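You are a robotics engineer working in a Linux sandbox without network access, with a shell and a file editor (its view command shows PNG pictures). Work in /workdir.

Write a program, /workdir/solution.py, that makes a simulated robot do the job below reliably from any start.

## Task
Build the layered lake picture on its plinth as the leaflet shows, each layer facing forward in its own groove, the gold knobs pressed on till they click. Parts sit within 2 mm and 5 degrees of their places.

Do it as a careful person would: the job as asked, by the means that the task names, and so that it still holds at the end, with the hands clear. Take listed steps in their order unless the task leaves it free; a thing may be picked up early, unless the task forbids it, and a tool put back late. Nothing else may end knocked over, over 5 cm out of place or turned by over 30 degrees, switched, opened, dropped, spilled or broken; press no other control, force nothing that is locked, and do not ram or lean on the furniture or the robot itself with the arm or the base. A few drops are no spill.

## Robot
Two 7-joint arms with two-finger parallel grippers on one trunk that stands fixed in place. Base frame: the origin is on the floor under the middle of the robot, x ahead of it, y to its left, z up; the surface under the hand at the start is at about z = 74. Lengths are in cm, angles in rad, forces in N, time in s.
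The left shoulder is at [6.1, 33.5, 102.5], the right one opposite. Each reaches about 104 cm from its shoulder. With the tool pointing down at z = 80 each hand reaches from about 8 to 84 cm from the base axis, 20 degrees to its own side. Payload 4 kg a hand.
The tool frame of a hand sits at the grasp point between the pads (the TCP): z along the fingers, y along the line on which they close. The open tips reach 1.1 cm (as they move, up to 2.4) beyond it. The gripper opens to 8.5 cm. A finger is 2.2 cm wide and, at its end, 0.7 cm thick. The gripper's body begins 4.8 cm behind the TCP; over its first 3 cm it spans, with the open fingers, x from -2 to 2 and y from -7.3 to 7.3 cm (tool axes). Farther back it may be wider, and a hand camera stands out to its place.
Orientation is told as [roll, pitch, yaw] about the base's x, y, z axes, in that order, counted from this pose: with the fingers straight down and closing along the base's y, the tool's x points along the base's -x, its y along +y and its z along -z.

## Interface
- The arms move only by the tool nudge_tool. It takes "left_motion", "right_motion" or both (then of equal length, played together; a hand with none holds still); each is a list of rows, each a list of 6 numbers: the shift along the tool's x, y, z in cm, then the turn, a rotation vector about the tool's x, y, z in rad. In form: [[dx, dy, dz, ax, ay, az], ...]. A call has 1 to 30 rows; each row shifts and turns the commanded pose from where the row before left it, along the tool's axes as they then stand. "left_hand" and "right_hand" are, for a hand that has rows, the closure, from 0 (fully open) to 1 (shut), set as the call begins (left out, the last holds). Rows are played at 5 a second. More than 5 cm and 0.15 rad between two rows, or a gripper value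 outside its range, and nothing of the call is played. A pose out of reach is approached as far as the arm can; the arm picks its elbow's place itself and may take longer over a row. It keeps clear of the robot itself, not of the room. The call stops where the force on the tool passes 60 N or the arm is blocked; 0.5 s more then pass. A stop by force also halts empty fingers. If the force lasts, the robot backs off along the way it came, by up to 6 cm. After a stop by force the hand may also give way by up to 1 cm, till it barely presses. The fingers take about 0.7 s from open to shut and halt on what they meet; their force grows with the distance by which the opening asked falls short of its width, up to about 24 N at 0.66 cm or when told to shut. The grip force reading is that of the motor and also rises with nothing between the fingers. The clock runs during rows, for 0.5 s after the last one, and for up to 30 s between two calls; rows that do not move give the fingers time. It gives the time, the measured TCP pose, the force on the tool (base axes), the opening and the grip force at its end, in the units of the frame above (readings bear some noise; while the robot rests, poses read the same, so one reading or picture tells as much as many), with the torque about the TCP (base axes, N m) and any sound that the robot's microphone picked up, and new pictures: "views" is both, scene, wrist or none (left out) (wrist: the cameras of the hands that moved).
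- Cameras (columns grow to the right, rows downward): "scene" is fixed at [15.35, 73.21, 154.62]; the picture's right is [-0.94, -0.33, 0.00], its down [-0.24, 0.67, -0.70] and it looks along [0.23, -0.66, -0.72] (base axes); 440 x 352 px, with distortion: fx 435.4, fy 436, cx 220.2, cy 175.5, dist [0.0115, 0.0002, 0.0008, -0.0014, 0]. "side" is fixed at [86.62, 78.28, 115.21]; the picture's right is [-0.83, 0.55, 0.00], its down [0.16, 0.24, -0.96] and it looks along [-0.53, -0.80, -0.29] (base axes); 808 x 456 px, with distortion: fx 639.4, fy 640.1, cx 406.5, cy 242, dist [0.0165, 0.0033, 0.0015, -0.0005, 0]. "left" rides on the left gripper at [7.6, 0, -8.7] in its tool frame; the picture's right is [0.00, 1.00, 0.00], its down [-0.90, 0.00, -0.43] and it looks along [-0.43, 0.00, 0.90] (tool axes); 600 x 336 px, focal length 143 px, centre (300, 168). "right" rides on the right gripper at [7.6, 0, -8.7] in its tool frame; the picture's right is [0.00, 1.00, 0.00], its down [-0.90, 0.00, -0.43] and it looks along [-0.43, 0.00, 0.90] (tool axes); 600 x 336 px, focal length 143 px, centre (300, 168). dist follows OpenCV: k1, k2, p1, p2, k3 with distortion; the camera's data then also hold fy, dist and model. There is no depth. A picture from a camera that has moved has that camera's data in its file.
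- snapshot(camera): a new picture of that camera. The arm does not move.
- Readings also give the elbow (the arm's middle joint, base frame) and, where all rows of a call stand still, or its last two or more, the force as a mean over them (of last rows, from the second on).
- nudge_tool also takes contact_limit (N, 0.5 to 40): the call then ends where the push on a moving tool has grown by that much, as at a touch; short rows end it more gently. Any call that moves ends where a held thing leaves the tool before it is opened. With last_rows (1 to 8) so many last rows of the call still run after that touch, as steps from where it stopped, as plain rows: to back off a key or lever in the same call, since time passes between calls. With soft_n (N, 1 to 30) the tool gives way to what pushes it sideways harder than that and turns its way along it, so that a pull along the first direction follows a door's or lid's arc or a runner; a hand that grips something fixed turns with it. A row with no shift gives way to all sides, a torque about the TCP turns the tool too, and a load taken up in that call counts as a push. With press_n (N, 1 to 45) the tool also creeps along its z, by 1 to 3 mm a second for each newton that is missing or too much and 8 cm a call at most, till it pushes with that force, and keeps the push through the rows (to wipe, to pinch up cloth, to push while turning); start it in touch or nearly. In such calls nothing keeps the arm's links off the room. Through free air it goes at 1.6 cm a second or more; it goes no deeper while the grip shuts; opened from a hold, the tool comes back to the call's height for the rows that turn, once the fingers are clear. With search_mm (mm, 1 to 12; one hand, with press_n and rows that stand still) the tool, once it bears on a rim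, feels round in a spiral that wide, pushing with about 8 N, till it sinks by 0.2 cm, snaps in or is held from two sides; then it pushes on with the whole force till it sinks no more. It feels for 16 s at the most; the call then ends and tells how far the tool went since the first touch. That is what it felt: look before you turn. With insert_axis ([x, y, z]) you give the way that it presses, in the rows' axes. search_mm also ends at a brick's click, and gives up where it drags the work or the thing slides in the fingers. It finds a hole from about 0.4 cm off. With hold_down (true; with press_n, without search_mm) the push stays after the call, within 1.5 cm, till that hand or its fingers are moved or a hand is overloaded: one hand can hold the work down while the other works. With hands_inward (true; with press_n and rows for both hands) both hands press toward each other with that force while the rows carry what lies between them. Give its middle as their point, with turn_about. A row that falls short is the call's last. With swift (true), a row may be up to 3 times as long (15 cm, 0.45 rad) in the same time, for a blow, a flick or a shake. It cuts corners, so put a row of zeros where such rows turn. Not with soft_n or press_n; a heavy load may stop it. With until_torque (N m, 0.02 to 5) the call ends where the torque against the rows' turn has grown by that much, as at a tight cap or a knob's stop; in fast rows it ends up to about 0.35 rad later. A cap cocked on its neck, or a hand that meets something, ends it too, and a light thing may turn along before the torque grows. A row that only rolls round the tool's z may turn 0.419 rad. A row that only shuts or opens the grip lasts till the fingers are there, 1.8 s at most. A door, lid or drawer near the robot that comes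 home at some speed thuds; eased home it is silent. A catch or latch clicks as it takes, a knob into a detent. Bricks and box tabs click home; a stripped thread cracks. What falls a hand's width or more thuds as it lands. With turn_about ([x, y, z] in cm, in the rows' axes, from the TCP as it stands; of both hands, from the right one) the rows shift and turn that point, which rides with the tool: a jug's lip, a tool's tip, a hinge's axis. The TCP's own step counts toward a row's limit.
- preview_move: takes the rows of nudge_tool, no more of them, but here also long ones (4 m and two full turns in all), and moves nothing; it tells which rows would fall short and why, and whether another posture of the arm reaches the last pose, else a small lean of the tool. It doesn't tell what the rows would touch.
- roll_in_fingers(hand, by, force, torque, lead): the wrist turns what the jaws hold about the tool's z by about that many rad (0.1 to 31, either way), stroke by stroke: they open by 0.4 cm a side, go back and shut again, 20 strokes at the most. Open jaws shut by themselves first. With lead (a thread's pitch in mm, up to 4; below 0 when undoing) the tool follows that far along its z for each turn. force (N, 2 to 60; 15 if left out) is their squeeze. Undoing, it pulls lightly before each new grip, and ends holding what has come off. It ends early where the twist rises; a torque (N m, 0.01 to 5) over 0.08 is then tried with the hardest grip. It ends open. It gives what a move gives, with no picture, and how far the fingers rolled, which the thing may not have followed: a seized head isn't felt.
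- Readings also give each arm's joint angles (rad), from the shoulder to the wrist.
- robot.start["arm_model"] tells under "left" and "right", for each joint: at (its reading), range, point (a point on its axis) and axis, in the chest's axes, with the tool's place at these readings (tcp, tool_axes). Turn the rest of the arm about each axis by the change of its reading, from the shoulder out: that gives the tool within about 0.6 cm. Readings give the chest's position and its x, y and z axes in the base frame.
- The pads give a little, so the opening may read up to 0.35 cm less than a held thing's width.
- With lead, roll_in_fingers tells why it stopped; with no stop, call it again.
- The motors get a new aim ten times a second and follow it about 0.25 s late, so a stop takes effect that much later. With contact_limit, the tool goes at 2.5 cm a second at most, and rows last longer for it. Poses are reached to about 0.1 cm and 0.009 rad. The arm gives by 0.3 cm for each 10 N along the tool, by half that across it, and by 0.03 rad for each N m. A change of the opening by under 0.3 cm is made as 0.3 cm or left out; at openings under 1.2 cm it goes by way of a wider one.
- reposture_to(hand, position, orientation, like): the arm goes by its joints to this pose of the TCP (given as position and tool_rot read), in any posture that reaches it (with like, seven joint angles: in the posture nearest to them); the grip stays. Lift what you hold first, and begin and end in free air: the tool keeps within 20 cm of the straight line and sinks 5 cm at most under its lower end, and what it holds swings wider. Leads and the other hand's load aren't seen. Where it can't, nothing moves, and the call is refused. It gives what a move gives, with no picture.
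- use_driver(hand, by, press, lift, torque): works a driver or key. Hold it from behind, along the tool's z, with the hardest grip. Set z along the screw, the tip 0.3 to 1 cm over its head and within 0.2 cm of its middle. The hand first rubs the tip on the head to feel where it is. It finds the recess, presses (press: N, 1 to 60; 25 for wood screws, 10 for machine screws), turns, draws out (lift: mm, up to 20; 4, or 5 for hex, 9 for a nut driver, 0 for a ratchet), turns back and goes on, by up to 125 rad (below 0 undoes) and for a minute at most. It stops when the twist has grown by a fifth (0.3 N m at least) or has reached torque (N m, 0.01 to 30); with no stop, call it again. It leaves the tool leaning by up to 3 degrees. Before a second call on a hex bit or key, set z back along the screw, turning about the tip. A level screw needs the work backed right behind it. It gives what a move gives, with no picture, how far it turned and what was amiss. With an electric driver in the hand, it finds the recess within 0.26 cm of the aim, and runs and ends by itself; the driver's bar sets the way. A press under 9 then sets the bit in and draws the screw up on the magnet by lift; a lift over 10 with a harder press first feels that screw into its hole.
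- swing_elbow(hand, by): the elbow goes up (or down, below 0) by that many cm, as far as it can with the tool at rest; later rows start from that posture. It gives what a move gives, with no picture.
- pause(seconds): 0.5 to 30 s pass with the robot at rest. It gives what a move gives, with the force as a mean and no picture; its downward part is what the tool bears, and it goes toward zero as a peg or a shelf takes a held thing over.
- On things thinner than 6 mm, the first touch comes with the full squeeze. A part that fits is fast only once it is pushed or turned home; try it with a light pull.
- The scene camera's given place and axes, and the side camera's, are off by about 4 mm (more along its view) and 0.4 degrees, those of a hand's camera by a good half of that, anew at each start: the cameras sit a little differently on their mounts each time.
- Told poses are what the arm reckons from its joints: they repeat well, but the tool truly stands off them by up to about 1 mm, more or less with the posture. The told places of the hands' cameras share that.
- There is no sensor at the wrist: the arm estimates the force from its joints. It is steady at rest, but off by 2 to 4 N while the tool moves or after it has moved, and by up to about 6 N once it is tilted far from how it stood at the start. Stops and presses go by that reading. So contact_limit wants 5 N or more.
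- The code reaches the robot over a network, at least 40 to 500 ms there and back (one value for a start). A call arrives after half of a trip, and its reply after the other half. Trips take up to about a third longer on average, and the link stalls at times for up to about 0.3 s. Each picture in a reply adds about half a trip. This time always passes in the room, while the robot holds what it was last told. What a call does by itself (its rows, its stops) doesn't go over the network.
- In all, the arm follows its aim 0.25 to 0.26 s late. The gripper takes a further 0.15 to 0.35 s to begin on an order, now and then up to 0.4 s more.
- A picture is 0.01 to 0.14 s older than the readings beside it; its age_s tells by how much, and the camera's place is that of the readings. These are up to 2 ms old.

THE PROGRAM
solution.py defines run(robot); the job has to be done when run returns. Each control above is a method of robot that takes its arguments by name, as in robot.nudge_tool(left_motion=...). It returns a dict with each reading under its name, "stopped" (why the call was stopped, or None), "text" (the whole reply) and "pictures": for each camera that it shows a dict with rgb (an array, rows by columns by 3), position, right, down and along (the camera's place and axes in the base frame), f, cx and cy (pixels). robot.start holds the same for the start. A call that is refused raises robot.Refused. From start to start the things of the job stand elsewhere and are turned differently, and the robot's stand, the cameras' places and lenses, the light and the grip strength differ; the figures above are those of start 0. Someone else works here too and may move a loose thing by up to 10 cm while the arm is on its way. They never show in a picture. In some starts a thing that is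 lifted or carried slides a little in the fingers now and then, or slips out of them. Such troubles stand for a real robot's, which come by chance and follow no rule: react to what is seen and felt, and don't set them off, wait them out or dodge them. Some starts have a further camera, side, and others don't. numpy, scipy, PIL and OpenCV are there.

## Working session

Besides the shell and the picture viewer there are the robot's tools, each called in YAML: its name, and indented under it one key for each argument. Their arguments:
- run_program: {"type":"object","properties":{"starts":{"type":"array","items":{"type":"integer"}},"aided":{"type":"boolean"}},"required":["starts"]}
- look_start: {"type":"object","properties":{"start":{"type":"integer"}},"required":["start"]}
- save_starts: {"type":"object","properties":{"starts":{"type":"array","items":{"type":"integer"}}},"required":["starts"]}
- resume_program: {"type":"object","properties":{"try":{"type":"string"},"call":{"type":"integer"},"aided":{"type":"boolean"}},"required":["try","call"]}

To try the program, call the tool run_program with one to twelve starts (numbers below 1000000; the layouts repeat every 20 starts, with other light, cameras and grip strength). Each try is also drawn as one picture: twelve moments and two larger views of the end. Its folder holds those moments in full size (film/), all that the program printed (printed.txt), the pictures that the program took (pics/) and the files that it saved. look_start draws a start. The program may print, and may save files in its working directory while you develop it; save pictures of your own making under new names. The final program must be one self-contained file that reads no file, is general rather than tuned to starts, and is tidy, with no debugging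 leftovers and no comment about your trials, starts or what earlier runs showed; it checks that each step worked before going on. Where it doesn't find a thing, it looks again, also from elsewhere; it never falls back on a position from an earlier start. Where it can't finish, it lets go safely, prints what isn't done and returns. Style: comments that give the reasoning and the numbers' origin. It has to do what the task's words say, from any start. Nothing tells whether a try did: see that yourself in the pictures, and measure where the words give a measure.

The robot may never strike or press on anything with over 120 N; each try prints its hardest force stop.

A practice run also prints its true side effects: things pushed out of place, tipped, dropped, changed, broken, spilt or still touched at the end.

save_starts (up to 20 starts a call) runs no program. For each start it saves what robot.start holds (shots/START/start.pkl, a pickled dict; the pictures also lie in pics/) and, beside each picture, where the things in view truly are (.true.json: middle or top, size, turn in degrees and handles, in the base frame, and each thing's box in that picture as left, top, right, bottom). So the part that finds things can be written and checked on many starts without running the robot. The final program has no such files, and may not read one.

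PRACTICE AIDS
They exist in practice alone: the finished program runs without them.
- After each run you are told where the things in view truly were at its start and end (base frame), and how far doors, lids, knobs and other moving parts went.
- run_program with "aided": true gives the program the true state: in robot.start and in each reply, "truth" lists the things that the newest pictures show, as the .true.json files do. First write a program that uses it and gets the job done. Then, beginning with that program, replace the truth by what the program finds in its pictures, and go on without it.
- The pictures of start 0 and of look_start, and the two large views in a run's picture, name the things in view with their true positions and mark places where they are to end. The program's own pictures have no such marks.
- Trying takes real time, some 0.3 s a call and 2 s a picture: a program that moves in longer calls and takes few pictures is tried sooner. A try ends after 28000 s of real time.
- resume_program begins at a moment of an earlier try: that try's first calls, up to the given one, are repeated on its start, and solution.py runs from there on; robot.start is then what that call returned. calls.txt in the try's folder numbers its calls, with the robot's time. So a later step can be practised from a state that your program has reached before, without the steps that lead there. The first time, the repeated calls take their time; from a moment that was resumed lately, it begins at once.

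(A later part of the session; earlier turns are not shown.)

```bash
cd /workdir; cat src/a_head.py src/n_rescue.py src/g_fallen.py
```

```text
from contextlib import suppress
from itertools import product

import cv2
import numpy as np
from scipy import ndimage
from scipy.optimize import linear_sum_assignment
from scipy.spatial.transform import Rotation

UP = np.array([0.0, 0.0, 1.0])
HAND_DOWN = np.diag([-1.0, 1.0, -1.0])      # tool axes at roll = pitch = yaw = 0


class Trouble(Exception):
    """A step did not work, and may be tried afresh."""


class Lost(Trouble):
    """The carried part is no longer in the fingers."""


class Awkward(Trouble):
    """This hand can't get at something; the other one may."""


class GiveUp(Exception):
    """A step did not work, and another try would not help."""


FAILURES = (Trouble, ValueError, IndexError, cv2.error)     # the others arise where a picture shows nothing to fit


def unit(v):
    v = np.asarray(v, float)
    return v / np.linalg.norm(v)


def turn(vector):
    return cv2.Rodrigues(np.asarray(vector, float))[0]


def turn_of(matrix):
    return Rotation.from_matrix(matrix).as_rotvec()


def about_z(angle):
    return turn([0.0, 0.0, angle])


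def wrap(angle):
    return (angle + np.pi) % (2 * np.pi) - np.pi


class Pose:
    """A rigid frame: R holds its axes as columns, p is its origin (cm)."""

    def __init__(self, p=(0, 0, 0), R=None):
        self.p = np.array(p, float)
        self.R = np.eye(3) if R is None else np.array(R, float)

    def __mul__(self, other):
        return Pose(self.p + self.R @ other.p, self.R @ other.R)

    def __call__(self, points):
        return np.asarray(points, float) @ self.R.T + self.p

    @property
    def inv(self):
        return Pose(-self.R.T @ self.p, self.R.T)

    @property
    def yaw(self):
        return np.arctan2(self.R[1, 0], self.R[0, 0])

    def shifted(self, by):
        return Pose(self.p + by, self.R)

    def raised(self, by):
        return Pose(self.p + by * UP, self.R)

    def at_height(self, z):
        return Pose([self.p[0], self.p[1], z], self.R)

    def moved(self, step):
        """Shifted and turned along its own axes by a 6-vector."""
        return self * Pose(step[:3], turn(step[3:]))


def flat(x, y, z, yaw):
    return Pose([x, y, z], about_z(yaw))


def hand_down(p, yaw, lean=0.0):
    """Fingers down. The camera lies toward yaw + 180 degrees; a lean lowers it."""
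    return Pose(p, about_z(yaw) @ HAND_DOWN @ turn([0, -lean, 0]))

    # ---- big parts that have fallen

    def furniture(self):
        """What the gripper has to keep off at all times, the table aside."""
        x, y, z = PLINTH
        # The leaflet leans back by some 30 degrees from a foot that lies 16 cm or more beyond the boards' middle.
        leaflet = Pose([self.leaflet_x, self.plinth.p[1], TABLE], turn([0, 0.5, 0]))
        return [Box(leaflet, [0, -32, 0], [30, 32, 32]),
                Box(self.plinth, [-x, -y, -z], [x, y, 0]),
                *(Box(self.rack_pose * Pose([0, RACK_PITCH * k, 0]), *RAILS) for k in range(-3, 4)),
                *(Box(board, np.negative(BOARD), [*BOARD[:2], 0]) for board in (self.board, self.rack_board)),
                Box(Pose([0, self.right.chain.wall, 0]), [0, -50, 0], [150, 0, 200]),
                *(Box(Pose(hand.chain.points[1]), [-9, -9, -40], [9, 9, 10]) for hand in (self.left, self.right))]

    def standing(self, kind, part):
        """The big parts but this one. A layer on which it lies has been pushed over as far as its slot allows."""
        boxes = [Box(self.plinth * pose, low, high) for pose, low, high in self.built] + self.spare
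        boxes += [Box(self.plinth * pose, [-0.4, -0.4, 0], [0.4, 0.4, PANEL[2] + PIN]) for pose, *_ in self.built[:2]]
        if not self.rack and len(self.built) < 3:
            return boxes + [Box(self.rack_pose, [-8, -13, 0], [8, 13, LAYER[2]])]
        for stand in (self.stand(layer) for layer in self.rack if layer is not kind):
            rim = stand.inv(part(border(kind.box, 0, 0.5)))
            across = np.sign(rim[:, 1].mean())
            touched = Box(Pose(), *LAYER_BOX).distance(rim).min() < 0.2
            boxes.append(Box(stand * leaning(across * touched), *LAYER_BOX))
        return boxes

    def seek(self, kind):
        """Find a big part that lies anyhow. Returns its pose, the pictures and their stains."""
        leaflet, *wooden = self.furniture()[:9]
        # What may have the part's colour is left out, and so is the floor before the table's edge.
        alike = [leaflet, Box(Pose([self.board.p[0] - 21, 0, TABLE]), [-200, -200, -1], [0, 200, 0.5])]
        alike += [Box(self.plinth * pose, low, high) for pose, low, high in self.built[:2]]
        if not isinstance(kind, Layer):
            alike += self.standing(kind, self.last) + wooden * isinstance(kind, Plate)
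        last = self.last(kind.middle)
        for place in [last] + sorted((self.board.p, self.plinth.p, self.rack_board.p), key=lambda p: np.linalg.norm(p - last)):
            for height, radius in ((22, 20), (17, 5)):
                hand, views = self.left if place[1] > 0 else self.right, []
                self.use(hand)
                for yaw, shift in ((0, -11), (0, 11), (np.pi / 2, 11), (np.pi / 2, -11)):
                    with suppress(Awkward):
                        views.append(self.look_down(hand, place + about_z(yaw) @ [0, shift, 0], TOP + height, [yaw, yaw + np.pi]))
                stains = [stain(view, kind, alike) for view in views]
                pose, cost = find_fallen(views, stains, kind, place, radius)
                note("  sought", kind.name, len(views), pose(kind.middle), "tilt %.0f cost %.2f" % (tilt_of(pose), cost))
                place = pose(kind.middle)
                if cost > 0.3 or len(views) < 2:
                    break
            else:
                pose, fit = refine(views, kind.faced(pose, views, self.last), kind.edges, [0.3] * 3 + [0.06] * 3, (3, 2, 1.5))
                self.last = kind.on_table(pose)
                note("  found", views[-1].index, self.last(kind.middle), "tilt %.0f yaw %.0f" % (tilt_of(self.last), np.degrees(self.last.yaw)), fit.count, fit.sought)
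                return self.last, views, stains
        raise Trouble("the %s isn't to be seen" % kind.name)

    def handover(self, giver, kind, grip, seats):
        """How the other hand can take a part over: (a cost, the part's pose, that hand's grip).

        The hands meet high before the robot in a V, each coming from its own side.
        """
        taker, options = self.other(giver), [(np.inf, None, None)]
        toward = np.sign(taker.chain.points[1][1]) * Y
        for other in kind.usual:
            a, b = grip.pose.R[:, 2], other.pose.R[:, 2]
            room = min(box.distance(other.pose(np.r_[BODY, other.fingers])).min() for box in hand_boxes(grip.pose, grip.width))
            if abs(a @ b) < 0.6 and room > 0.8:
                strain = self.strain(taker, kind, other, seats)
                R = np.c_[toward, -UP, np.cross(UP, toward)] @ np.array([unit(a - b), unit(a + b), unit(np.cross(a, b))])
                for yaw in (0, 0.4, -0.4):
                    part = Pose([46, 0, TOP + 22], about_z(yaw) @ R) * Pose(-kind.middle)
                    effort = self.effort(giver, [part * grip.pose]) + self.effort(taker, [part * other.pose * BACK, part * other.pose])
                    options.append((0.1 * effort + 0.2 * strain + 3 * max(3 - room, 0) + 2 * abs(yaw) + other.flaw, part, other))
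        return min(options, key=lambda option: option[0])

    def plan_rescue(self, kind, part, views, stains, boxes, seats):
        """The hand and the grip with which to pick a part up, and the handover if one is needed."""
        def hole(points):           # judged from the two pictures that show them most squarely
            seen = [(abs(unit(part.inv(view.camera.p) - points[0])[1]), view.sample(view.pixels(part(points))[None], pixels).min())
                    for view, pixels in zip(views, stains)]
            return min([away for _, away in sorted(seen) if not np.isnan(away)][-2:], default=0) > 0.5

        ground, furniture, options = Ground(views, part(border(kind.box, 0.5))), self.furniture(), []
        for grip in kind.usual + kind.others(hole):
            tool = part * grip.pose
            if tool.R[2, 2] > -0.25 or not self_clear(tool):
                continue
            fingers, body = tool(grip.fingers - [0, 0, SLACK]), tool(BODY)
            if clearance(body, boxes) < 0.5 or clearance(fingers, furniture) <= 0:
                continue
            # The standing parts are light and give way, so the fingers may graze one if there is no better way.
            crowd = sum(np.maximum(margin - box.distance(points), 0).sum()
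                        for box in boxes for points, margin in ((fingers, 0.35), (body, 1.2)))
            tried = sum(np.linalg.norm(miss.p - tool.p) < 1.5 and miss.R[:, 2] @ tool.R[:, 2] > 0.9 for miss in self.misses)
            options.append((grip.flaw + 10 * crowd + 0.3 * ground.occupied(fingers) + 15 * (1 + tool.R[2, 2]) + 30 * tried, grip))
        best = (np.inf, None)
        for (cost, grip), hand in product(sorted(options, key=lambda option: option[0]), (self.left, self.right)):
            tool = part * grip.pose
            if cost < best[0] and hand.chain.ceiling(tool) > CLEAR:
                cost += 0.1 * self.effort(hand, [tool * BACK, tool])
                if grip in kind.usual and self.strain(hand, kind, grip, seats) < np.inf:
                    best = min(best, (cost, hand, grip, None), key=lambda way: way[0])
                elif cost < best[0]:
                    more, *handover = self.handover(hand, kind, grip, seats)
                    best = min(best, (cost + more, hand, grip, handover), key=lambda way: way[0])
        if best[1] is None:
            raise Trouble("the %s can't be gripped as it lies" % kind.name)
        note("  plan cost %.1f" % best[0], best[1].side, best[2].pose.p, best[2].pose.R[:, 2], best[2].width, "tilt %.0f" % (180 - tilt_of(part * best[2].pose)), best[3] and kind.usual.index(best[3][1]))
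        return best[1:]

    def take_up(self, hand, kind, part, grip, boxes):
        """Measure a big part from nearby, and grip it along the tool's axis. Returns its pose in the tool's frame."""
        views, hull = [], np.r_[BODY, grip.fingers]
        for y in (5, -5, 0):
            way = [part * grip.pose * BACK * Pose([0, share * y, 0]) for share in (1, 0.6, 0.3)]
            if not y or (self.effort(hand, way) < np.inf and all(clearance(pose(hull), boxes) > 1 for pose in way)):
                hand.travel(way[0], 0 if views else CLEAR + 8, grip.opening)
                views.append(hand.look())
        # Its height is the least sure, so the fit starts from two.
        part, fit = max((refine(views, part.raised(z), kind.edges, [0.3] * 3 + [0.05] * 3, (10, 6, 3, 1.5), lambda view: boxes)
                         for z in (0, 0.7)), key=lambda found: found[1].share)
        note("  near", len(views), views[-1].index, fit.x[:3], np.degrees(fit.x[3:]), fit.error[:3], fit.count, fit.sought)
        if fit.share < 0.4:
            raise Trouble("the %s isn't where it was" % kind.name)
        hand.move(part * grip.pose * Pose([0, 0, -5]))
        return self.close_on(hand, part, grip.pose, grip.width, SLACK + 0.2)

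    def rescue(self, kind, seats):
        """Pick a big part up from wherever it lies. Returns the hand that has it in a usual grip, and how."""
        part, views, stains = self.seek(kind)
        boxes = self.furniture() + self.standing(kind, part)
        hand, grip, handover = self.plan_rescue(kind, part, views, stains, boxes, seats)
        taker = self.other(hand)
        if handover and taker not in self.calibrated:
            self.use(taker)
        self.use(hand)
        self.misses.append(part * grip.pose)
        held = self.take_up(hand, kind, part, grip, boxes)
        hand.safe = CLEAR + 12
        hand.move((hand.aim.raised(3), 0.6))
        if not handover:
            return hand, held
        hand.travel(handover[0] * held.inv, hand.safe)
        self.parked.discard(taker)
        held = self.take_up(taker, kind, *handover, hand_boxes(hand.aim, grip.width))
        # Should the part not go in, it is set down before the plinth or behind it, wherever there is more room.
        x = self.plinth.p[0] + 14 * np.sign(self.leaflet_x + 20 - 2 * self.plinth.p[0])
        self.last = Pose([x, self.plinth.p[1], TABLE - 1], self.plinth.R @ seats[0].R)
        taker.origin = self.last * held.inv, taker.origin[1]
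        taker.safe, self.active = hand.safe, taker
        hand.let_go(grip.opening, 0)
        hand.move((hand.aim * BACK, 2))
        self.park(hand)
        return taker, held


# ---------------------------------------------------------------- fallen parts

X, Y = np.eye(3)[:2]
BACK = Pose([0, 0, -8])         # from a grip to the place from which the hand looks at it
SLACK = 0.5                     # by so much the ground may stop the fingertips short of a grip


def border(box, margin, spacing=2.0):
    """Points round a flat box's two long axes, halfway through it and this far outside it."""
    low, high = np.array(box, float)
    thin = np.argmin(high - low)
    middle, half = (low + high) / 2, np.diag((high - low) / 2 + margin)
    a, b = np.delete(half, thin, 0)
    corners = middle + np.array([a + b, a - b, -a - b, b - a])
    return np.concatenate([np.linspace(p, q, int(np.linalg.norm(q - p) / spacing) + 1, endpoint=False)
                           for p, q in zip(corners, np.roll(corners, -1, 0))])


def box_edges(eye, box, cue, shown=lambda face: True):
    """The outline of those faces of a box that are in sight and shown: their long edges with any other face."""
    ends, edges = np.array(box), []
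    for k in np.flatnonzero(ends[1] - ends[0] > 2):
        i, j = (k + 1) % 3, (k + 2) % 3
        for a, b in np.ndindex(2, 2):
            faces = (2 * a - 1) * np.eye(3)[i], (2 * b - 1) * np.eye(3)[j]
            seen = [(eye - ends[end]) @ face > 0 and shown(face) for end, face in zip((a, b), faces)]
            if seen[0] != seen[1]:
                line = ends + np.outer([0.3, -0.3], np.eye(3)[k])
                line[:, i], line[:, j] = ends[a, i], ends[b, j]
                edges.append(segment(*line, faces[int(seen[0])], cue, 0.12, 0.4))
    return edges


class Grip:
    """The tool's pose in a part's frame, the width between the pads, and a cost for what speaks against it."""

    def __init__(self, pose, width, flaw=0.0):
        self.pose, self.width, self.flaw = pose, width, flaw
        self.opening = 1.1 + 1.1 * width

    @property
    def fingers(self):
        """Points through the whole length of the fingers, in the tool's frame."""
        pads = finger_points(self.width, self.opening)
        return np.r_[pads, pads - [0, 0, 1.8]]


def grips_at(point, inward, closing, width, depth, slants):
    """Grips over an edge: the pads' leading corner passes the point by depth."""
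    return [Grip(Pose(point + (depth - 1.1 * abs(np.sin(slant))) * inward, np.c_[np.cross(y, inward), y, inward] @ turn([0, slant, 0]))
                 * Pose([0, 0, -finger_reach(width)]), width, 15 + 4 * abs(slant))
            for y in (closing, -closing) for slant in slants]


class Big:
    """A big part. inner points lie on it and outer ones beside it, as it is seen from any side.

    usual holds the grips in which it can be fitted. others(clear) gives those that only serve to hand
    it over; clear(points) tells whether the pictures show a hole at these points.
    """
    name, box, inner, outer, usual = "", None, None, None, []
    plain = 4                   # so many of the usual grips suit its place in the kit
    rise = 6.0                  # how high over its seat it is held for a look

    @property
    def middle(self):
        return np.mean(self.box, 0)

    @property
    def corners(self):
        return np.array(list(product(*zip(*self.box))))

    def flipped(self, pose, axis):
        return pose * Pose(self.middle, turn(np.pi * axis)) * Pose(-self.middle)

    def on_table(self, pose):
        """The pose, raised if it was measured to reach into the table."""
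        return pose.raised(max(TABLE - pose(self.corners)[:, 2].min(), 0))

    def edges(self, view, pose):
        return box_edges(pose.inv(view.camera.p), self.box, self.cue(view))


class Side(Big):
    name, box = "side", SIDE_BOX
    inner, outer = np.r_[border(box, -0.4), border(box, -1.8)], border(box, 0.7, 1.3)
    # The pads take the panel's back and the ribs, or, where the wrist can't turn so, its narrow ends.
    usual = [Grip(hand_down([RIB / 2, 0, PANEL[2] - 3.0 + finger_reach(width)], yaw), width, 15 * (width > 2))
             for yaw, width in ((np.pi / 2, 1.4), (-np.pi / 2, 1.4), (0, 6.0), (np.pi, 6.0))]

    @staticmethod
    def mask(colours):
        """The teal panel, or pale ribs with dark grooves between them."""
        grooves = ndimage.grey_closing(colours.light, 5) - colours.light > 0.3
        ribbed = ndimage.binary_opening(ndimage.binary_closing(grooves, np.ones((5, 5))), np.ones((7, 7)))
        return ndimage.binary_dilation(ribbed) | colours.teal

    def edges(self, view, pose):
        """The outline of the teal faces; from over the ribs, that of the whole side against the pale ground."""
        eye = pose.inv(view.camera.p)
        if unit(eye - self.middle)[0] < 0.6:
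            return box_edges(eye, (self.box[0], PANEL), lambda rgb: -3 * woodness(rgb), lambda face: face[0] < 1)
        edges = [edge for edge in box_edges(eye, self.box, lambda rgb: ink(rgb) / 2) if edge.points[:, 2].max() > 0]
        return edges + [segment([0.3, -1.5, -TENON], [0.3, 1.5, -TENON], -UP, ink, 0.24)]

    def faced(self, pose, views, _):
        """Of the four ways round, the one with teal on its back and the tenon's wood at its foot."""
        def share(view, points, mask):
            return view.sample(view.pixels(points), np.float32(mask)).mean() * view.shows(points).all()

        def merit(way):
            back = way([[-PANEL[0], y, z] for y in (-2, -1, 0, 1, 2) for z in (2, 4, 6, 8)])
            tenon = way([[0, y, -0.8] for y in (-1.5, -1.1, 1.1, 1.5)])
            return sum(unit(back.mean(0) - view.camera.p) @ way.R[:, 0] * (2 * share(view, back, view.colours.teal) - 1)
                       * view.shows(back).all() + share(view, tenon, view.colours.dyed(-70, -25, 0.15)) for view in views)

        return max([pose] + [self.flipped(pose, axis) for axis in np.eye(3)], key=merit)

    def others(self, _):
        grips = []
        for z in (1.5, 3.5, 5.5):
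            for sign in (-1, 1):
                middle = np.array([RIB / 2, 0, z])
                grips += grips_at(middle + 0.7 * sign * X, -sign * X, Y, 6.0, 1.3, (0, -0.5, 0.5))
                grips += grips_at(middle + PANEL[1] * sign * Y, -sign * Y, X, 1.4, 2.5, (0, -0.5, 0.5))
        return grips


class Layer(Big):
    box, rise = LAYER_BOX, PANEL[2] + 3.5
    # The top bar sits deep in the pads. A lean serves where the rack is too near for the elbow,
    # and a shift toward the camera's side where something is in the way.
    usual = [Grip(hand_down([-shift * np.cos(yaw), 0, LAYER[2] - depth], yaw, lean) * Pose([0, 0, -finger_reach(0)]), 2 * LAYER[1], 4 * shift)
             for lean, depth, shift in ((0, 2.8, 0), (0.45, 2.1, 0), (0, 2.8, 3.0)) for yaw in (0, np.pi)]

    def __init__(self, name, colour, hues, band):
        """colour is its tint against the table's; up to the height band it is solid."""
        self.name, self.colour, self.hues, self.band = name, colour, hues, band
        self.inner = np.r_[border(self.box, -0.4), [[x, 0, band - 0.5] for x in range(-4, 5, 2)]]
        self.outer = np.array([*border(self.box, 0.4), *([x, 0, 8] for x in range(-4, 5, 2) if band < 8)])

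    def unlike(self, seen):
        """How far a tint is from its own; lightness counts less, as it depends on the shade."""
        return np.linalg.norm((seen - self.colour) * [1, 1, 0.3], axis=-1)

    def cue(self, view):
        """Its own colour, so that a bar's inner edge isn't taken for the outer one."""
        return lambda rgb: -self.unlike(tint(rgb) - view.colours.base)

    def mask(self, colours):
        if self.hues:
            return colours.dyed(*self.hues, 0.27)
        # Grey, and darker than what lies either side of it; a shadow is wider.
        return (colours.strength < 0.2) & (colours.light < np.minimum(ndimage.grey_closing(colours.light, 35) - 0.35, -0.3))

    def faced(self, pose, _, last):
        """A layer falls on its lower edge and topples over that, so its length keeps its way."""
        even = not 1.5 < self.band < 8          # the outline doesn't tell top from bottom
        if pose.R[2, 2] < -0.3 or (even and pose.R[:, 2] @ (UP + 0.05 * (pose(self.middle) - last.p) * [1, 1, 0]) < 0):
            pose = self.flipped(pose, X)
        return pose if pose.R[:, 0] @ last.R[:, 0] > 0 else self.flipped(pose, UP)

    def others(self, clear):
        """By its faces at any edge, or, with one finger through the cut-out, by a bar's two edges."""
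        w, t, h = LAYER
        bar = 1.15 if self.band < 1.5 else 0.97
        rims = [(np.array([s * w, 0, z]), -s * X) for s in (-1, 1) for z in np.linspace(1.6, 8.5, 13)]
        rims += [(np.array([x, 0, h / 2 + s * h / 2]), -s * UP) for s in (-1, 1) for x in np.linspace(-5.4, 5.4, 9)]
        grips = []
        for point, inward in rims:
            grips += grips_at(point, inward, Y, 2 * t, 2.1, (0, -0.35, 0.35, -0.7, 0.7, -1.0, 1.0))
            finger = [point + (bar + a) * inward + b * np.cross(inward, Y) for a in (0.5, 1.1) for b in (-1, -0.3, 0.3, 1)]
            if self.band < 8 and clear(np.array(finger)):
                for sign in (-1, 1):
                    grips += grips_at(point + bar / 2 * inward + sign * t * Y, -sign * Y, inward, bar, 2 * t + 0.3, (0, -0.45, 0.45))
        return grips


# The leaflet's order, from the back to the front.
LAYERS = [Layer("sky layer", (0.48, -0.67, -0.4), (-90, -53), 9.6),
          Layer("mountain layer", (0.2, 0.3, -0.8), (45, 90), 4.8),
          Layer("pines layer", (0.02, -0.03, -1.2), None, 3.9),
          Layer("lake layer", (-0.42, 0.43, -0.7), (120, 153), 3.4),
          Layer("boat layer", (0.85, -0.08, -0.95), (-25, 5), 2.0),
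          Layer("reeds layer", (-0.15, -0.55, -0.4), (-140, -100), 1.7),
          Layer("window mount", (-0.27, 0.04, -1.15), (153, 195), 1.1)]


class Plate(Big):
    name, box, plain = "top plate", PLATE_BOX, 2
    inner = np.r_[border(box, -0.35), [[s * 6.0, y, -0.35] for s in (-1, 1) for y in (-1.5, 0, 1.5)]]
    outer = np.r_[border(box, 0.6), [[x, y, -0.35] for x in range(-4, 5, 2) for y in (-1, 1)]]
    # The pads take the long edges, and end 0.6 cm under the plate or on what it lies on.
    usual = [Grip(hand_down([0, 0, finger_reach(2 * PLATE[1]) - PLATE[2] - under], yaw), 2 * PLATE[1], 1 - under)
             for under in (0.6, 0.1) for yaw in (0, np.pi)]

    @staticmethod
    def mask(colours):
        return colours.wood

    def cue(self, view):
        return lambda rgb: 3 * woodness(rgb)

    def faced(self, pose, *_):
        return pose if pose.R[2, 2] > 0 else self.flipped(pose, X)

    @staticmethod
    def others(_):
        """By its faces, at an end or at a long bar."""
        (x, y, t), slants = PLATE, (0, -0.5, 0.5, -0.9, 0.9)
        rims = [(np.array([s * x, 0, -t / 2]), -s * X) for s in (-1, 1)]
        rims += [(np.array([k * 6.6, s * y, -t / 2]), -s * Y) for s in (-1, 1) for k in (-1, 1)]
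        return [grip for point, inward in rims for grip in grips_at(point, inward, UP, t, 2.2, slants)]


def stain(view, kind, boxes):
    """How many pixels each pixel is from the part's colour, below 0 within it; nan where these boxes are seen."""
    pixels = np.indices(view.rgb.shape[:2])[::-1].reshape(2, -1).T
    known = view.shows(view.on_level(pixels, TABLE), boxes, 0.3) & (view.rays(pixels)[:, 2] < -0.2)
    known = known.reshape(view.rgb.shape[:2])
    mask = ndimage.binary_opening(kind.mask(view.colours) & known, np.ones((2, 2)))
    blobs, _ = ndimage.label(mask)
    mask &= np.bincount(blobs.ravel())[blobs] > 40
    return np.float32(np.where(known, ndimage.distance_transform_edt(~mask) - ndimage.distance_transform_edt(mask), np.nan))


def find_fallen(views, stains, kind, centre, radius):
    """The pose of a big part that lies anyhow, and its cost: 0 is a perfect fit, 0.35 as good as none.

    Many poses are tried, each with one axis level; the best breed, in ever finer steps.
    """
    points, count = np.float32(np.r_[kind.inner, kind.outer] - kind.middle), len(kind.inner)

    def costs(p, R, far):
        world = points @ np.float32(R).transpose(0, 2, 1) + np.float32(p)[:, None]
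        total = np.maximum(TABLE - 0.7 - world[..., 2].min(1), 0)
        for view, pixels in zip(views, stains):
            away = view.sample(view.pixels(world), pixels) * np.linalg.norm(p - view.camera.p, axis=1)[:, None] / view.f
            cost = np.c_[np.clip((away[:, :count] + 0.2) / far, 0, 1), np.clip(0.3 - 1.5 * away[:, count:], 0, 0.6)]
            total = total + np.nan_to_num(cost, nan=0.35).mean(1) / len(views)
        return total

    rng, n, brood = np.random.default_rng(0), 30000, 15
    rolled = np.array([np.roll(np.eye(3), k, 0) for k in range(3)])
    R = Rotation.from_euler("ZX", rng.uniform(-np.pi, np.pi, (n, 2))).as_matrix() @ rolled[rng.integers(3, size=n)]
    p = np.c_[centre[:2] + rng.uniform(-radius, radius, (n, 2)),
              TABLE + rng.exponential(2.0, n) - (R[:, 2] @ points[:count].T).min(1)]
    for size in 2.5 * 0.8 ** np.arange(16):
        cost = costs(p, R, max(1.5 * size, 0.6))
        best = np.repeat(np.argsort(cost)[:250], brood)
        step = size * rng.normal(size=(len(best), 6)) * rng.random((len(best), 1))
        step[::brood] = 0
        p, R = p[best] + step[:, :3], R[best] @ Rotation.from_rotvec(step[:, 3:] / 5).as_matrix()
        R[1::brood] *= [1, -1, -1]          # one of each brood is turned end over end
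    return Pose(p[0], R[0]) * Pose(-kind.middle), cost.min()
```

```bash
cd /workdir; cat src/b_arm.py
```

```text
# ---------------------------------------------------------------- arms

class Chain:
    """Kinematics of one arm, from the model given with the start."""

    def __init__(self, start, side):
        model = start["arm_model"][side]
        chest = Pose(start["chest position"], np.array(start["chest axes"]).T)
        self.q0 = np.array(model["at"])
        self.limits = np.array(model["range"])
        self.points = chest(model["point"])
        self.axes = np.array([unit(chest.R @ a) for a in model["axis"]])
        axes = Rotation.from_matrix(np.array(model["tool_axes"]).T).as_matrix()
        self.tool = chest * Pose(model["tcp"], axes)
        self.wrist = np.linalg.norm(self.tool.p - self.points[5])
        # Shoulder to wrist, with the elbow still bent by half a radian.
        self.span = 0.968 * np.linalg.norm(np.diff(self.points[1::2], axis=0), axis=1).sum()
        self.wall = -np.inf           # the y of a wall on the robot's right

    def ceiling(self, pose):
        """The greatest height at which the arm can hold the tool over this place."""
        wrist = pose.p - self.wrist * pose.R[:, 2] - self.points[1]
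        rise = self.span ** 2 - wrist[0] ** 2 - wrist[1] ** 2
        return pose.p[2] - wrist[2] + np.sqrt(rise) if rise > 0 else -np.inf

    def forward(self, q):
        R, t, points, axes = np.eye(3), np.zeros(3), [], []
        for point, axis, angle in zip(self.points, self.axes, q - self.q0):
            points.append(R @ point + t)
            axes.append(R @ axis)
            step = turn(axis * angle)
            t = t + R @ (point - step @ point)
            R = R @ step
        return Pose(t, R) * self.tool, np.array(points), np.array(axes)

    def error(self, pose, q):
        """The way from the tool to the pose, and the Jacobian; 30 cm count as one radian."""
        now, points, axes = self.forward(q)
        error = np.r_[(pose.p - now.p) / 30, cv2.Rodrigues(pose.R @ now.R.T)[0].ravel()]
        return error, np.vstack([np.cross(axes, now.p - points).T / 30, axes.T])

    def solve(self, pose, q):
        """Newton steps from q; the third joint (the elbow's swing) stays as it is."""
        q = np.array(q, float)
        for _ in range(30):
            error, J = self.error(pose, q)
            if np.linalg.norm(error) < 5e-4:
                return q
            J[:, 2] = 0
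            step = np.linalg.solve(J.T @ J + 1e-4 * np.eye(7), J.T @ error)
            q += step * min(1.0, 0.6 / np.abs(step).max())
        return None

    def follow(self, poses, q):
        """The joints after these poses, moving as little as they can, as rows move them.

        None if a joint comes near its stop or the arm nearly stretches or straightens its wrist.
        """
        q = np.array(q, float)
        least = min(0.12, self.room(q) - 0.01)
        for pose in poses:
            for _ in range(2):
                error, J = self.error(pose, q)
                q += J.T @ np.linalg.solve(J @ J.T + 1e-4 * np.eye(6), error)
            if np.linalg.norm(error) > 0.03 or self.room(q) < least or q[3] < 0.3:
                return None
        return q if self.off_wall(q) else None

    def off_wall(self, q):
        """Whether the elbow, some 5 cm thick, keeps clear of the wall."""
        return self.forward(q)[1][3, 1] > self.wall + 8

    def room(self, q):
        """Least distance of a joint from its stop (rad). The elbow needs far less: the pose fixes its bend."""
        return np.minimum(q - self.limits[:, 0], (self.limits[:, 1] - q) * [1, 1, 1, 6, 1, 1, 1]).min()

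    def posture(self, pose, swings=(0.0, 0.3, -0.3, 0.6, -0.6), margin=0.15):
        """An elbow-up posture that reaches the pose with room at all stops, or None."""
        wrist = pose.p - self.wrist * pose.R[:, 2] - self.points[0]
        heading = np.arctan2(wrist[1], wrist[0])
        roll = (heading - pose.yaw) * self.axes[0][2]
        for swing in swings:
            q = self.solve(pose, [heading * self.axes[0][2], 0.6, swing, 1.5, 0, 1.1, -roll])
            if q is not None and self.room(wrap(q)) > margin and q[5] > 0.15 and abs(q[4]) < 2.0 and self.off_wall(q):
                return wrap(q)
        return None


class Hand:
    """One arm with its gripper and camera."""

    def __init__(self, robot, side):
        self.robot, self.side = robot, side
        self.chain = Chain(robot.start, side)
        self.closure = 0.0
        self.fix = Pose()             # the camera's true frame within the told one
        self.safe = CLEAR             # the height at which hand and load pass over everything
        self.origin = None            # where it gripped what it holds, and with what opening it came
        self.held = Pose()            # the last thing that it gripped, in the tool's frame
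        self.table = None             # the table's tint in this camera
        self.bias = np.zeros(3)       # the tool's place by the camera's reading, less that by its own
        self.read(robot.start)
        self.aim = self.pose          # the commanded pose, from which rows count
        self.sure = True              # False where a touch has left the aim only roughly known

    def read(self, reply):
        side = self.side
        self.reply = reply
        R = Rotation.from_euler("xyz", reply[side + "_tool_rot"]).as_matrix() @ HAND_DOWN
        self.pose = Pose(reply[side + "_position"] + self.bias, R)
        self.q = np.array(reply[side + "_joint angles"])
        self.force = np.array(reply[side + "_force"])
        self.width = reply[side + "_gripper_width"]

    def call(self, control, **arguments):
        try:
            self.read(getattr(self.robot, control)(**arguments))
        except self.robot.Refused as why:
            raise Awkward("the %s arm refused a move: %s" % (self.side, why))

    def play(self, poses, opening=None, **options):
        """Send the poses as rows. Returns why the call stopped, or None."""
        if opening is not None:
            self.closure = float(np.clip(1 - opening / 8.5, 0, 1))
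        for first in range(0, len(poses), 30):
            rows, last = [], self.aim
            for pose in poses[first:first + 30]:
                step = last.inv * pose
                rows.append([float(v) for v in np.r_[step.p, turn_of(step.R)]])
                last = pose
            arguments = {self.side + "_motion": rows, **options}
            if opening is not None and first == 0:
                arguments[self.side + "_hand"] = self.closure
            self.call("nudge_tool", **arguments)
            self.aim = last
            if self.reply["stopped"] or "press_n" in options or "soft_n" in options:
                self.aim, self.sure = self.pose, False
            if self.reply["stopped"]:
                return self.reply["stopped"]
        return None

    def line(self, goal, step=4.0, start=None):
        """Poses on the straight way to the goal, at most step cm and 0.147 rad apart."""
        start = start or self.aim
        swing = turn_of(start.R.T @ goal.R)
        n = int(max(1, np.ceil(np.linalg.norm(goal.p - start.p) / step - 1e-6),
                    np.ceil(np.linalg.norm(swing) / 0.147)))
        return [Pose(start.p + (goal.p - start.p) * k / n, start.R @ turn(swing * k / n))
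                for k in range(1, n + 1)]

    def check(self, stopped):
        if stopped and "left the tool" in stopped:
            self.call("pause", seconds=0.5)
            if self.width < 8.5 * (1 - self.closure) + 0.12:       # a part that has only shifted keeps the fingers apart
                self.origin = None
                raise Lost("the part slipped out of the %s hand" % self.side)
        if stopped:
            raise Trouble("the %s hand %s" % (self.side, stopped))

    def arrive(self, stopped):
        """Check a move through free air, and keep the aim in step with the readings."""
        self.check(stopped)
        for _ in range(2):
            off = self.aim.inv * self.pose
            off = np.r_[off.p, turn_of(off.R)]
            short = self.sure and (np.linalg.norm(off[:3]) > 0.4 or np.linalg.norm(off[3:]) > 0.02)
            if not short:
                self.aim = self.aim.moved(off * (0.4 if self.sure else 1.0))
                self.sure = True
                return
            self.check(self.play([self.aim] * 3))         # it may only be lagging
        self.aim, self.sure = self.pose, False
        raise Awkward("the %s hand fell short of its aim" % self.side)

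    def advance(self, goal, step, force):
        """Straight to the goal, or till something bears. Returns whether it did."""
        stopped = self.play(self.line(goal, step), contact_limit=force)
        if stopped and "as much as was asked" not in stopped:
            self.check(stopped)
        return bool(stopped)

    def lower(self, z, step=0.4, force=6):
        return self.advance(self.aim.at_height(z), step, force)

    def touch(self, z):
        """Lower a held part so slowly that it won't be pushed along in the pads. Returns the height reached."""
        self.lower(z, 0.1, 5)
        return self.pose.p[2]

    def feed(self, aim, rim, end, shifts):
        """Lower a part past a rim, down to the end (both heights of the TCP). Returns whether it went in.

        Where it lands on the rim it is lifted, and tried again at the next shift.
        """
        ahead = about_z(aim.yaw)
        for shift in shifts:
            self.move(self.aim.at_height(rim + 0.35), aim.shifted(ahead @ shift).at_height(rim + 0.35))
            # 0.35 cm too deep means about 4 N, whatever the force reading does.
            self.lower(rim - 0.35, 0.15, 5)
            if self.pose.p[2] < rim - 0.15 and self.touch(end) < rim - 0.6 * (rim - end):
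                note("  fed", shift, self.pose.p - aim.p, "%.2f %.2f" % (rim - self.pose.p[2], rim - end))
                return True
            note("  miss", shift, self.pose.p - aim.p, "%.2f" % (rim - self.pose.p[2]))
        return False

    def press(self, force, rows=5, **options):
        """Push straight down with this force, however the tool leans. Returns whether something clicked."""
        down = (self.aim.R.T @ -UP).tolist()
        stopped = self.play([self.aim] * rows, press_n=force, insert_axis=down, **options)
        if stopped and "left the tool" in stopped:
            self.check(stopped)
        return any(sound in str(self.reply.get("heard")) for sound in ("snap", "click"))

    def move(self, *legs, opening=None, **options):
        """Straight moves that end in free air; a leg is a pose or (pose, cm per row)."""
        poses = []
        for leg in legs:
            goal, step = leg if isinstance(leg, tuple) else (leg, 4.0)
            poses += self.line(goal, step, poses[-1] if poses else None)
        self.arrive(self.play(poses, opening, **options))

    def route(self, goal, height, start, q):
        """Rows up to the height, across and down, and the joints after them; None if there are none.

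        The tool turns about the vertical the short way, or the long way if a joint forbids that.
        Far out, the way sinks under the height as far as the arm's length demands.
        """
        def lowered(pose):
            return pose.at_height(min(pose.p[2], max(self.chain.ceiling(pose), min(start.p[2], goal.p[2]))))

        first, over = (pose.at_height(max(height, pose.p[2])) for pose in (start, goal))
        up = self.line(lowered(first), start=start) if lowered(first).p[2] > start.p[2] else []
        down = self.line(goal, start=lowered(over)) if lowered(over).p[2] > goal.p[2] else []
        whole = over.R @ first.R.T
        short = np.arctan2(whole[1, 0] - whole[0, 1], whole[0, 0] + whole[1, 1])
        tilt = turn_of((about_z(short) @ first.R).T @ over.R)
        way = max(np.linalg.norm(over.p - first.p), np.linalg.norm(lowered(over).p - lowered(first).p))
        for spin in (short, short - np.copysign(2 * np.pi, short)):
            n = int(max(1, np.ceil(way / 4.0), np.ceil((abs(spin) + np.linalg.norm(tilt)) / 0.145)))
            rows = list(up)
            for k in np.arange(1, n + 1) / n:
                pose = Pose(first.p + (over.p - first.p) * k, about_z(spin * k) @ first.R @ turn(tilt * k))
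                rows += self.line(lowered(pose), 4.9, rows[-1] if rows else start)
            rows += down or self.line(goal, start=rows[-1])[int(np.allclose(goal.p, rows[-1].p)):]
            end = self.chain.follow(rows, q)
            if end is not None:
                return rows, end
        return None

    def travel(self, goal, height=0.0, opening=None):
        """Go to the goal by way of the height; by the joints where rows can't do it."""
        if abs(self.q[2]) > 1.0:              # rows let the elbow drift sideways over time
            self.call("swing_elbow", hand=self.side, by=30)
        way = self.route(goal, height, self.aim, self.q)
        if way:
            self.arrive(self.play(way[0], opening))
            return

        def high(pose):                       # going by the joints, the tool may sink by some cm on the way
            return pose.at_height(max(pose.p[2], min(height + 4, self.chain.ceiling(pose))))

        # The change of posture ends over the goal, or nearer to the place where the arm has most freedom.
        inward = (self.chain.points[1] * [1, 0.7, 0] + [36, 0, 0] - goal.p) * [1, 1, 0]
        for share in (0, 0.3, 0.6, 1):
            via = high(goal.shifted(share * inward))
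            q = self.chain.posture(via)
            if q is not None and (share == 0 or self.route(goal, height, via, q)):
                self.move(high(self.aim), opening=opening)
                with suppress(Awkward):
                    self.reposture(via, q)
                    return self.arrive(self.play(self.route(goal, height, via, q)[0] if share else self.line(goal)))
        raise Awkward("out of the %s hand's reach" % self.side)

    def reposture(self, goal, q):
        angles = Rotation.from_matrix(goal.R @ HAND_DOWN).as_euler("xyz")
        self.call("reposture_to", hand=self.side, position=(goal.p - self.bias).tolist(),
                  orientation=angles.tolist(), like=q.tolist())
        self.aim = self.pose if self.reply["stopped"] else goal
        self.arrive(self.reply["stopped"])

    def grip(self, opening):
        """Drive the fingers to this opening (cm) and wait for them."""
        self.play([self.aim], opening)
        return self.width

    def pinch(self, width):
        """Close on a frail thing in the least steps there are (0.3 cm, about 12 N) till it is held."""
        def bears(opening):
            self.play([self.aim] * 3, opening)
            return self.reply[self.side + "_gripper_force"] > 11

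        for opening in np.arange(width + 0.24, width - 1.1, -0.31):
            if bears(opening) and bears(None):          # the motor's force also rises while the fingers move
                break
        return self.width

    def rise(self, by):
        """Go up by that much, or as far as the arm reaches."""
        with suppress(Awkward):
            self.move(self.aim.raised(by))

    def let_go(self, opening, rise):
        self.grip(opening)
        self.origin, self.safe = None, CLEAR
        self.rise(rise)

    def feel(self, pose, point, depth, height=1.5):
        """Lower the shut fingertips, turned as in the pose, on a point. Returns how far over it they stop."""
        # Of fingers that lean by 15 degrees only the lower edge touches.
        tip = [np.interp(pose.R[2, 0], [-0.26, -0.1, 0.1, 0.26], [1, 0, 0, -1]), 0, finger_reach(0)]
        over = pose.shifted(point - pose(tip))
        self.move(over.raised(height), opening=0)
        self.grip(0)
        return self.touch(over.p[2] - depth) - over.p[2]

    def look(self):
        """A picture. Its camera pose is the finest reading there is, so it also trims the others."""
        view = View(self.robot.snapshot(camera=self.side)["pictures"][self.side], self.fix, self.width)
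        if self.table is None:
            self.table = table_tint(view)
        view.colours = Colours(view.rgb, self.table)
        trim = 0.3 * (view.tool.p - self.pose.p)
        self.bias = self.bias + trim
        self.aim, self.pose = self.aim.shifted(trim), self.pose.shifted(trim)
        return view
```

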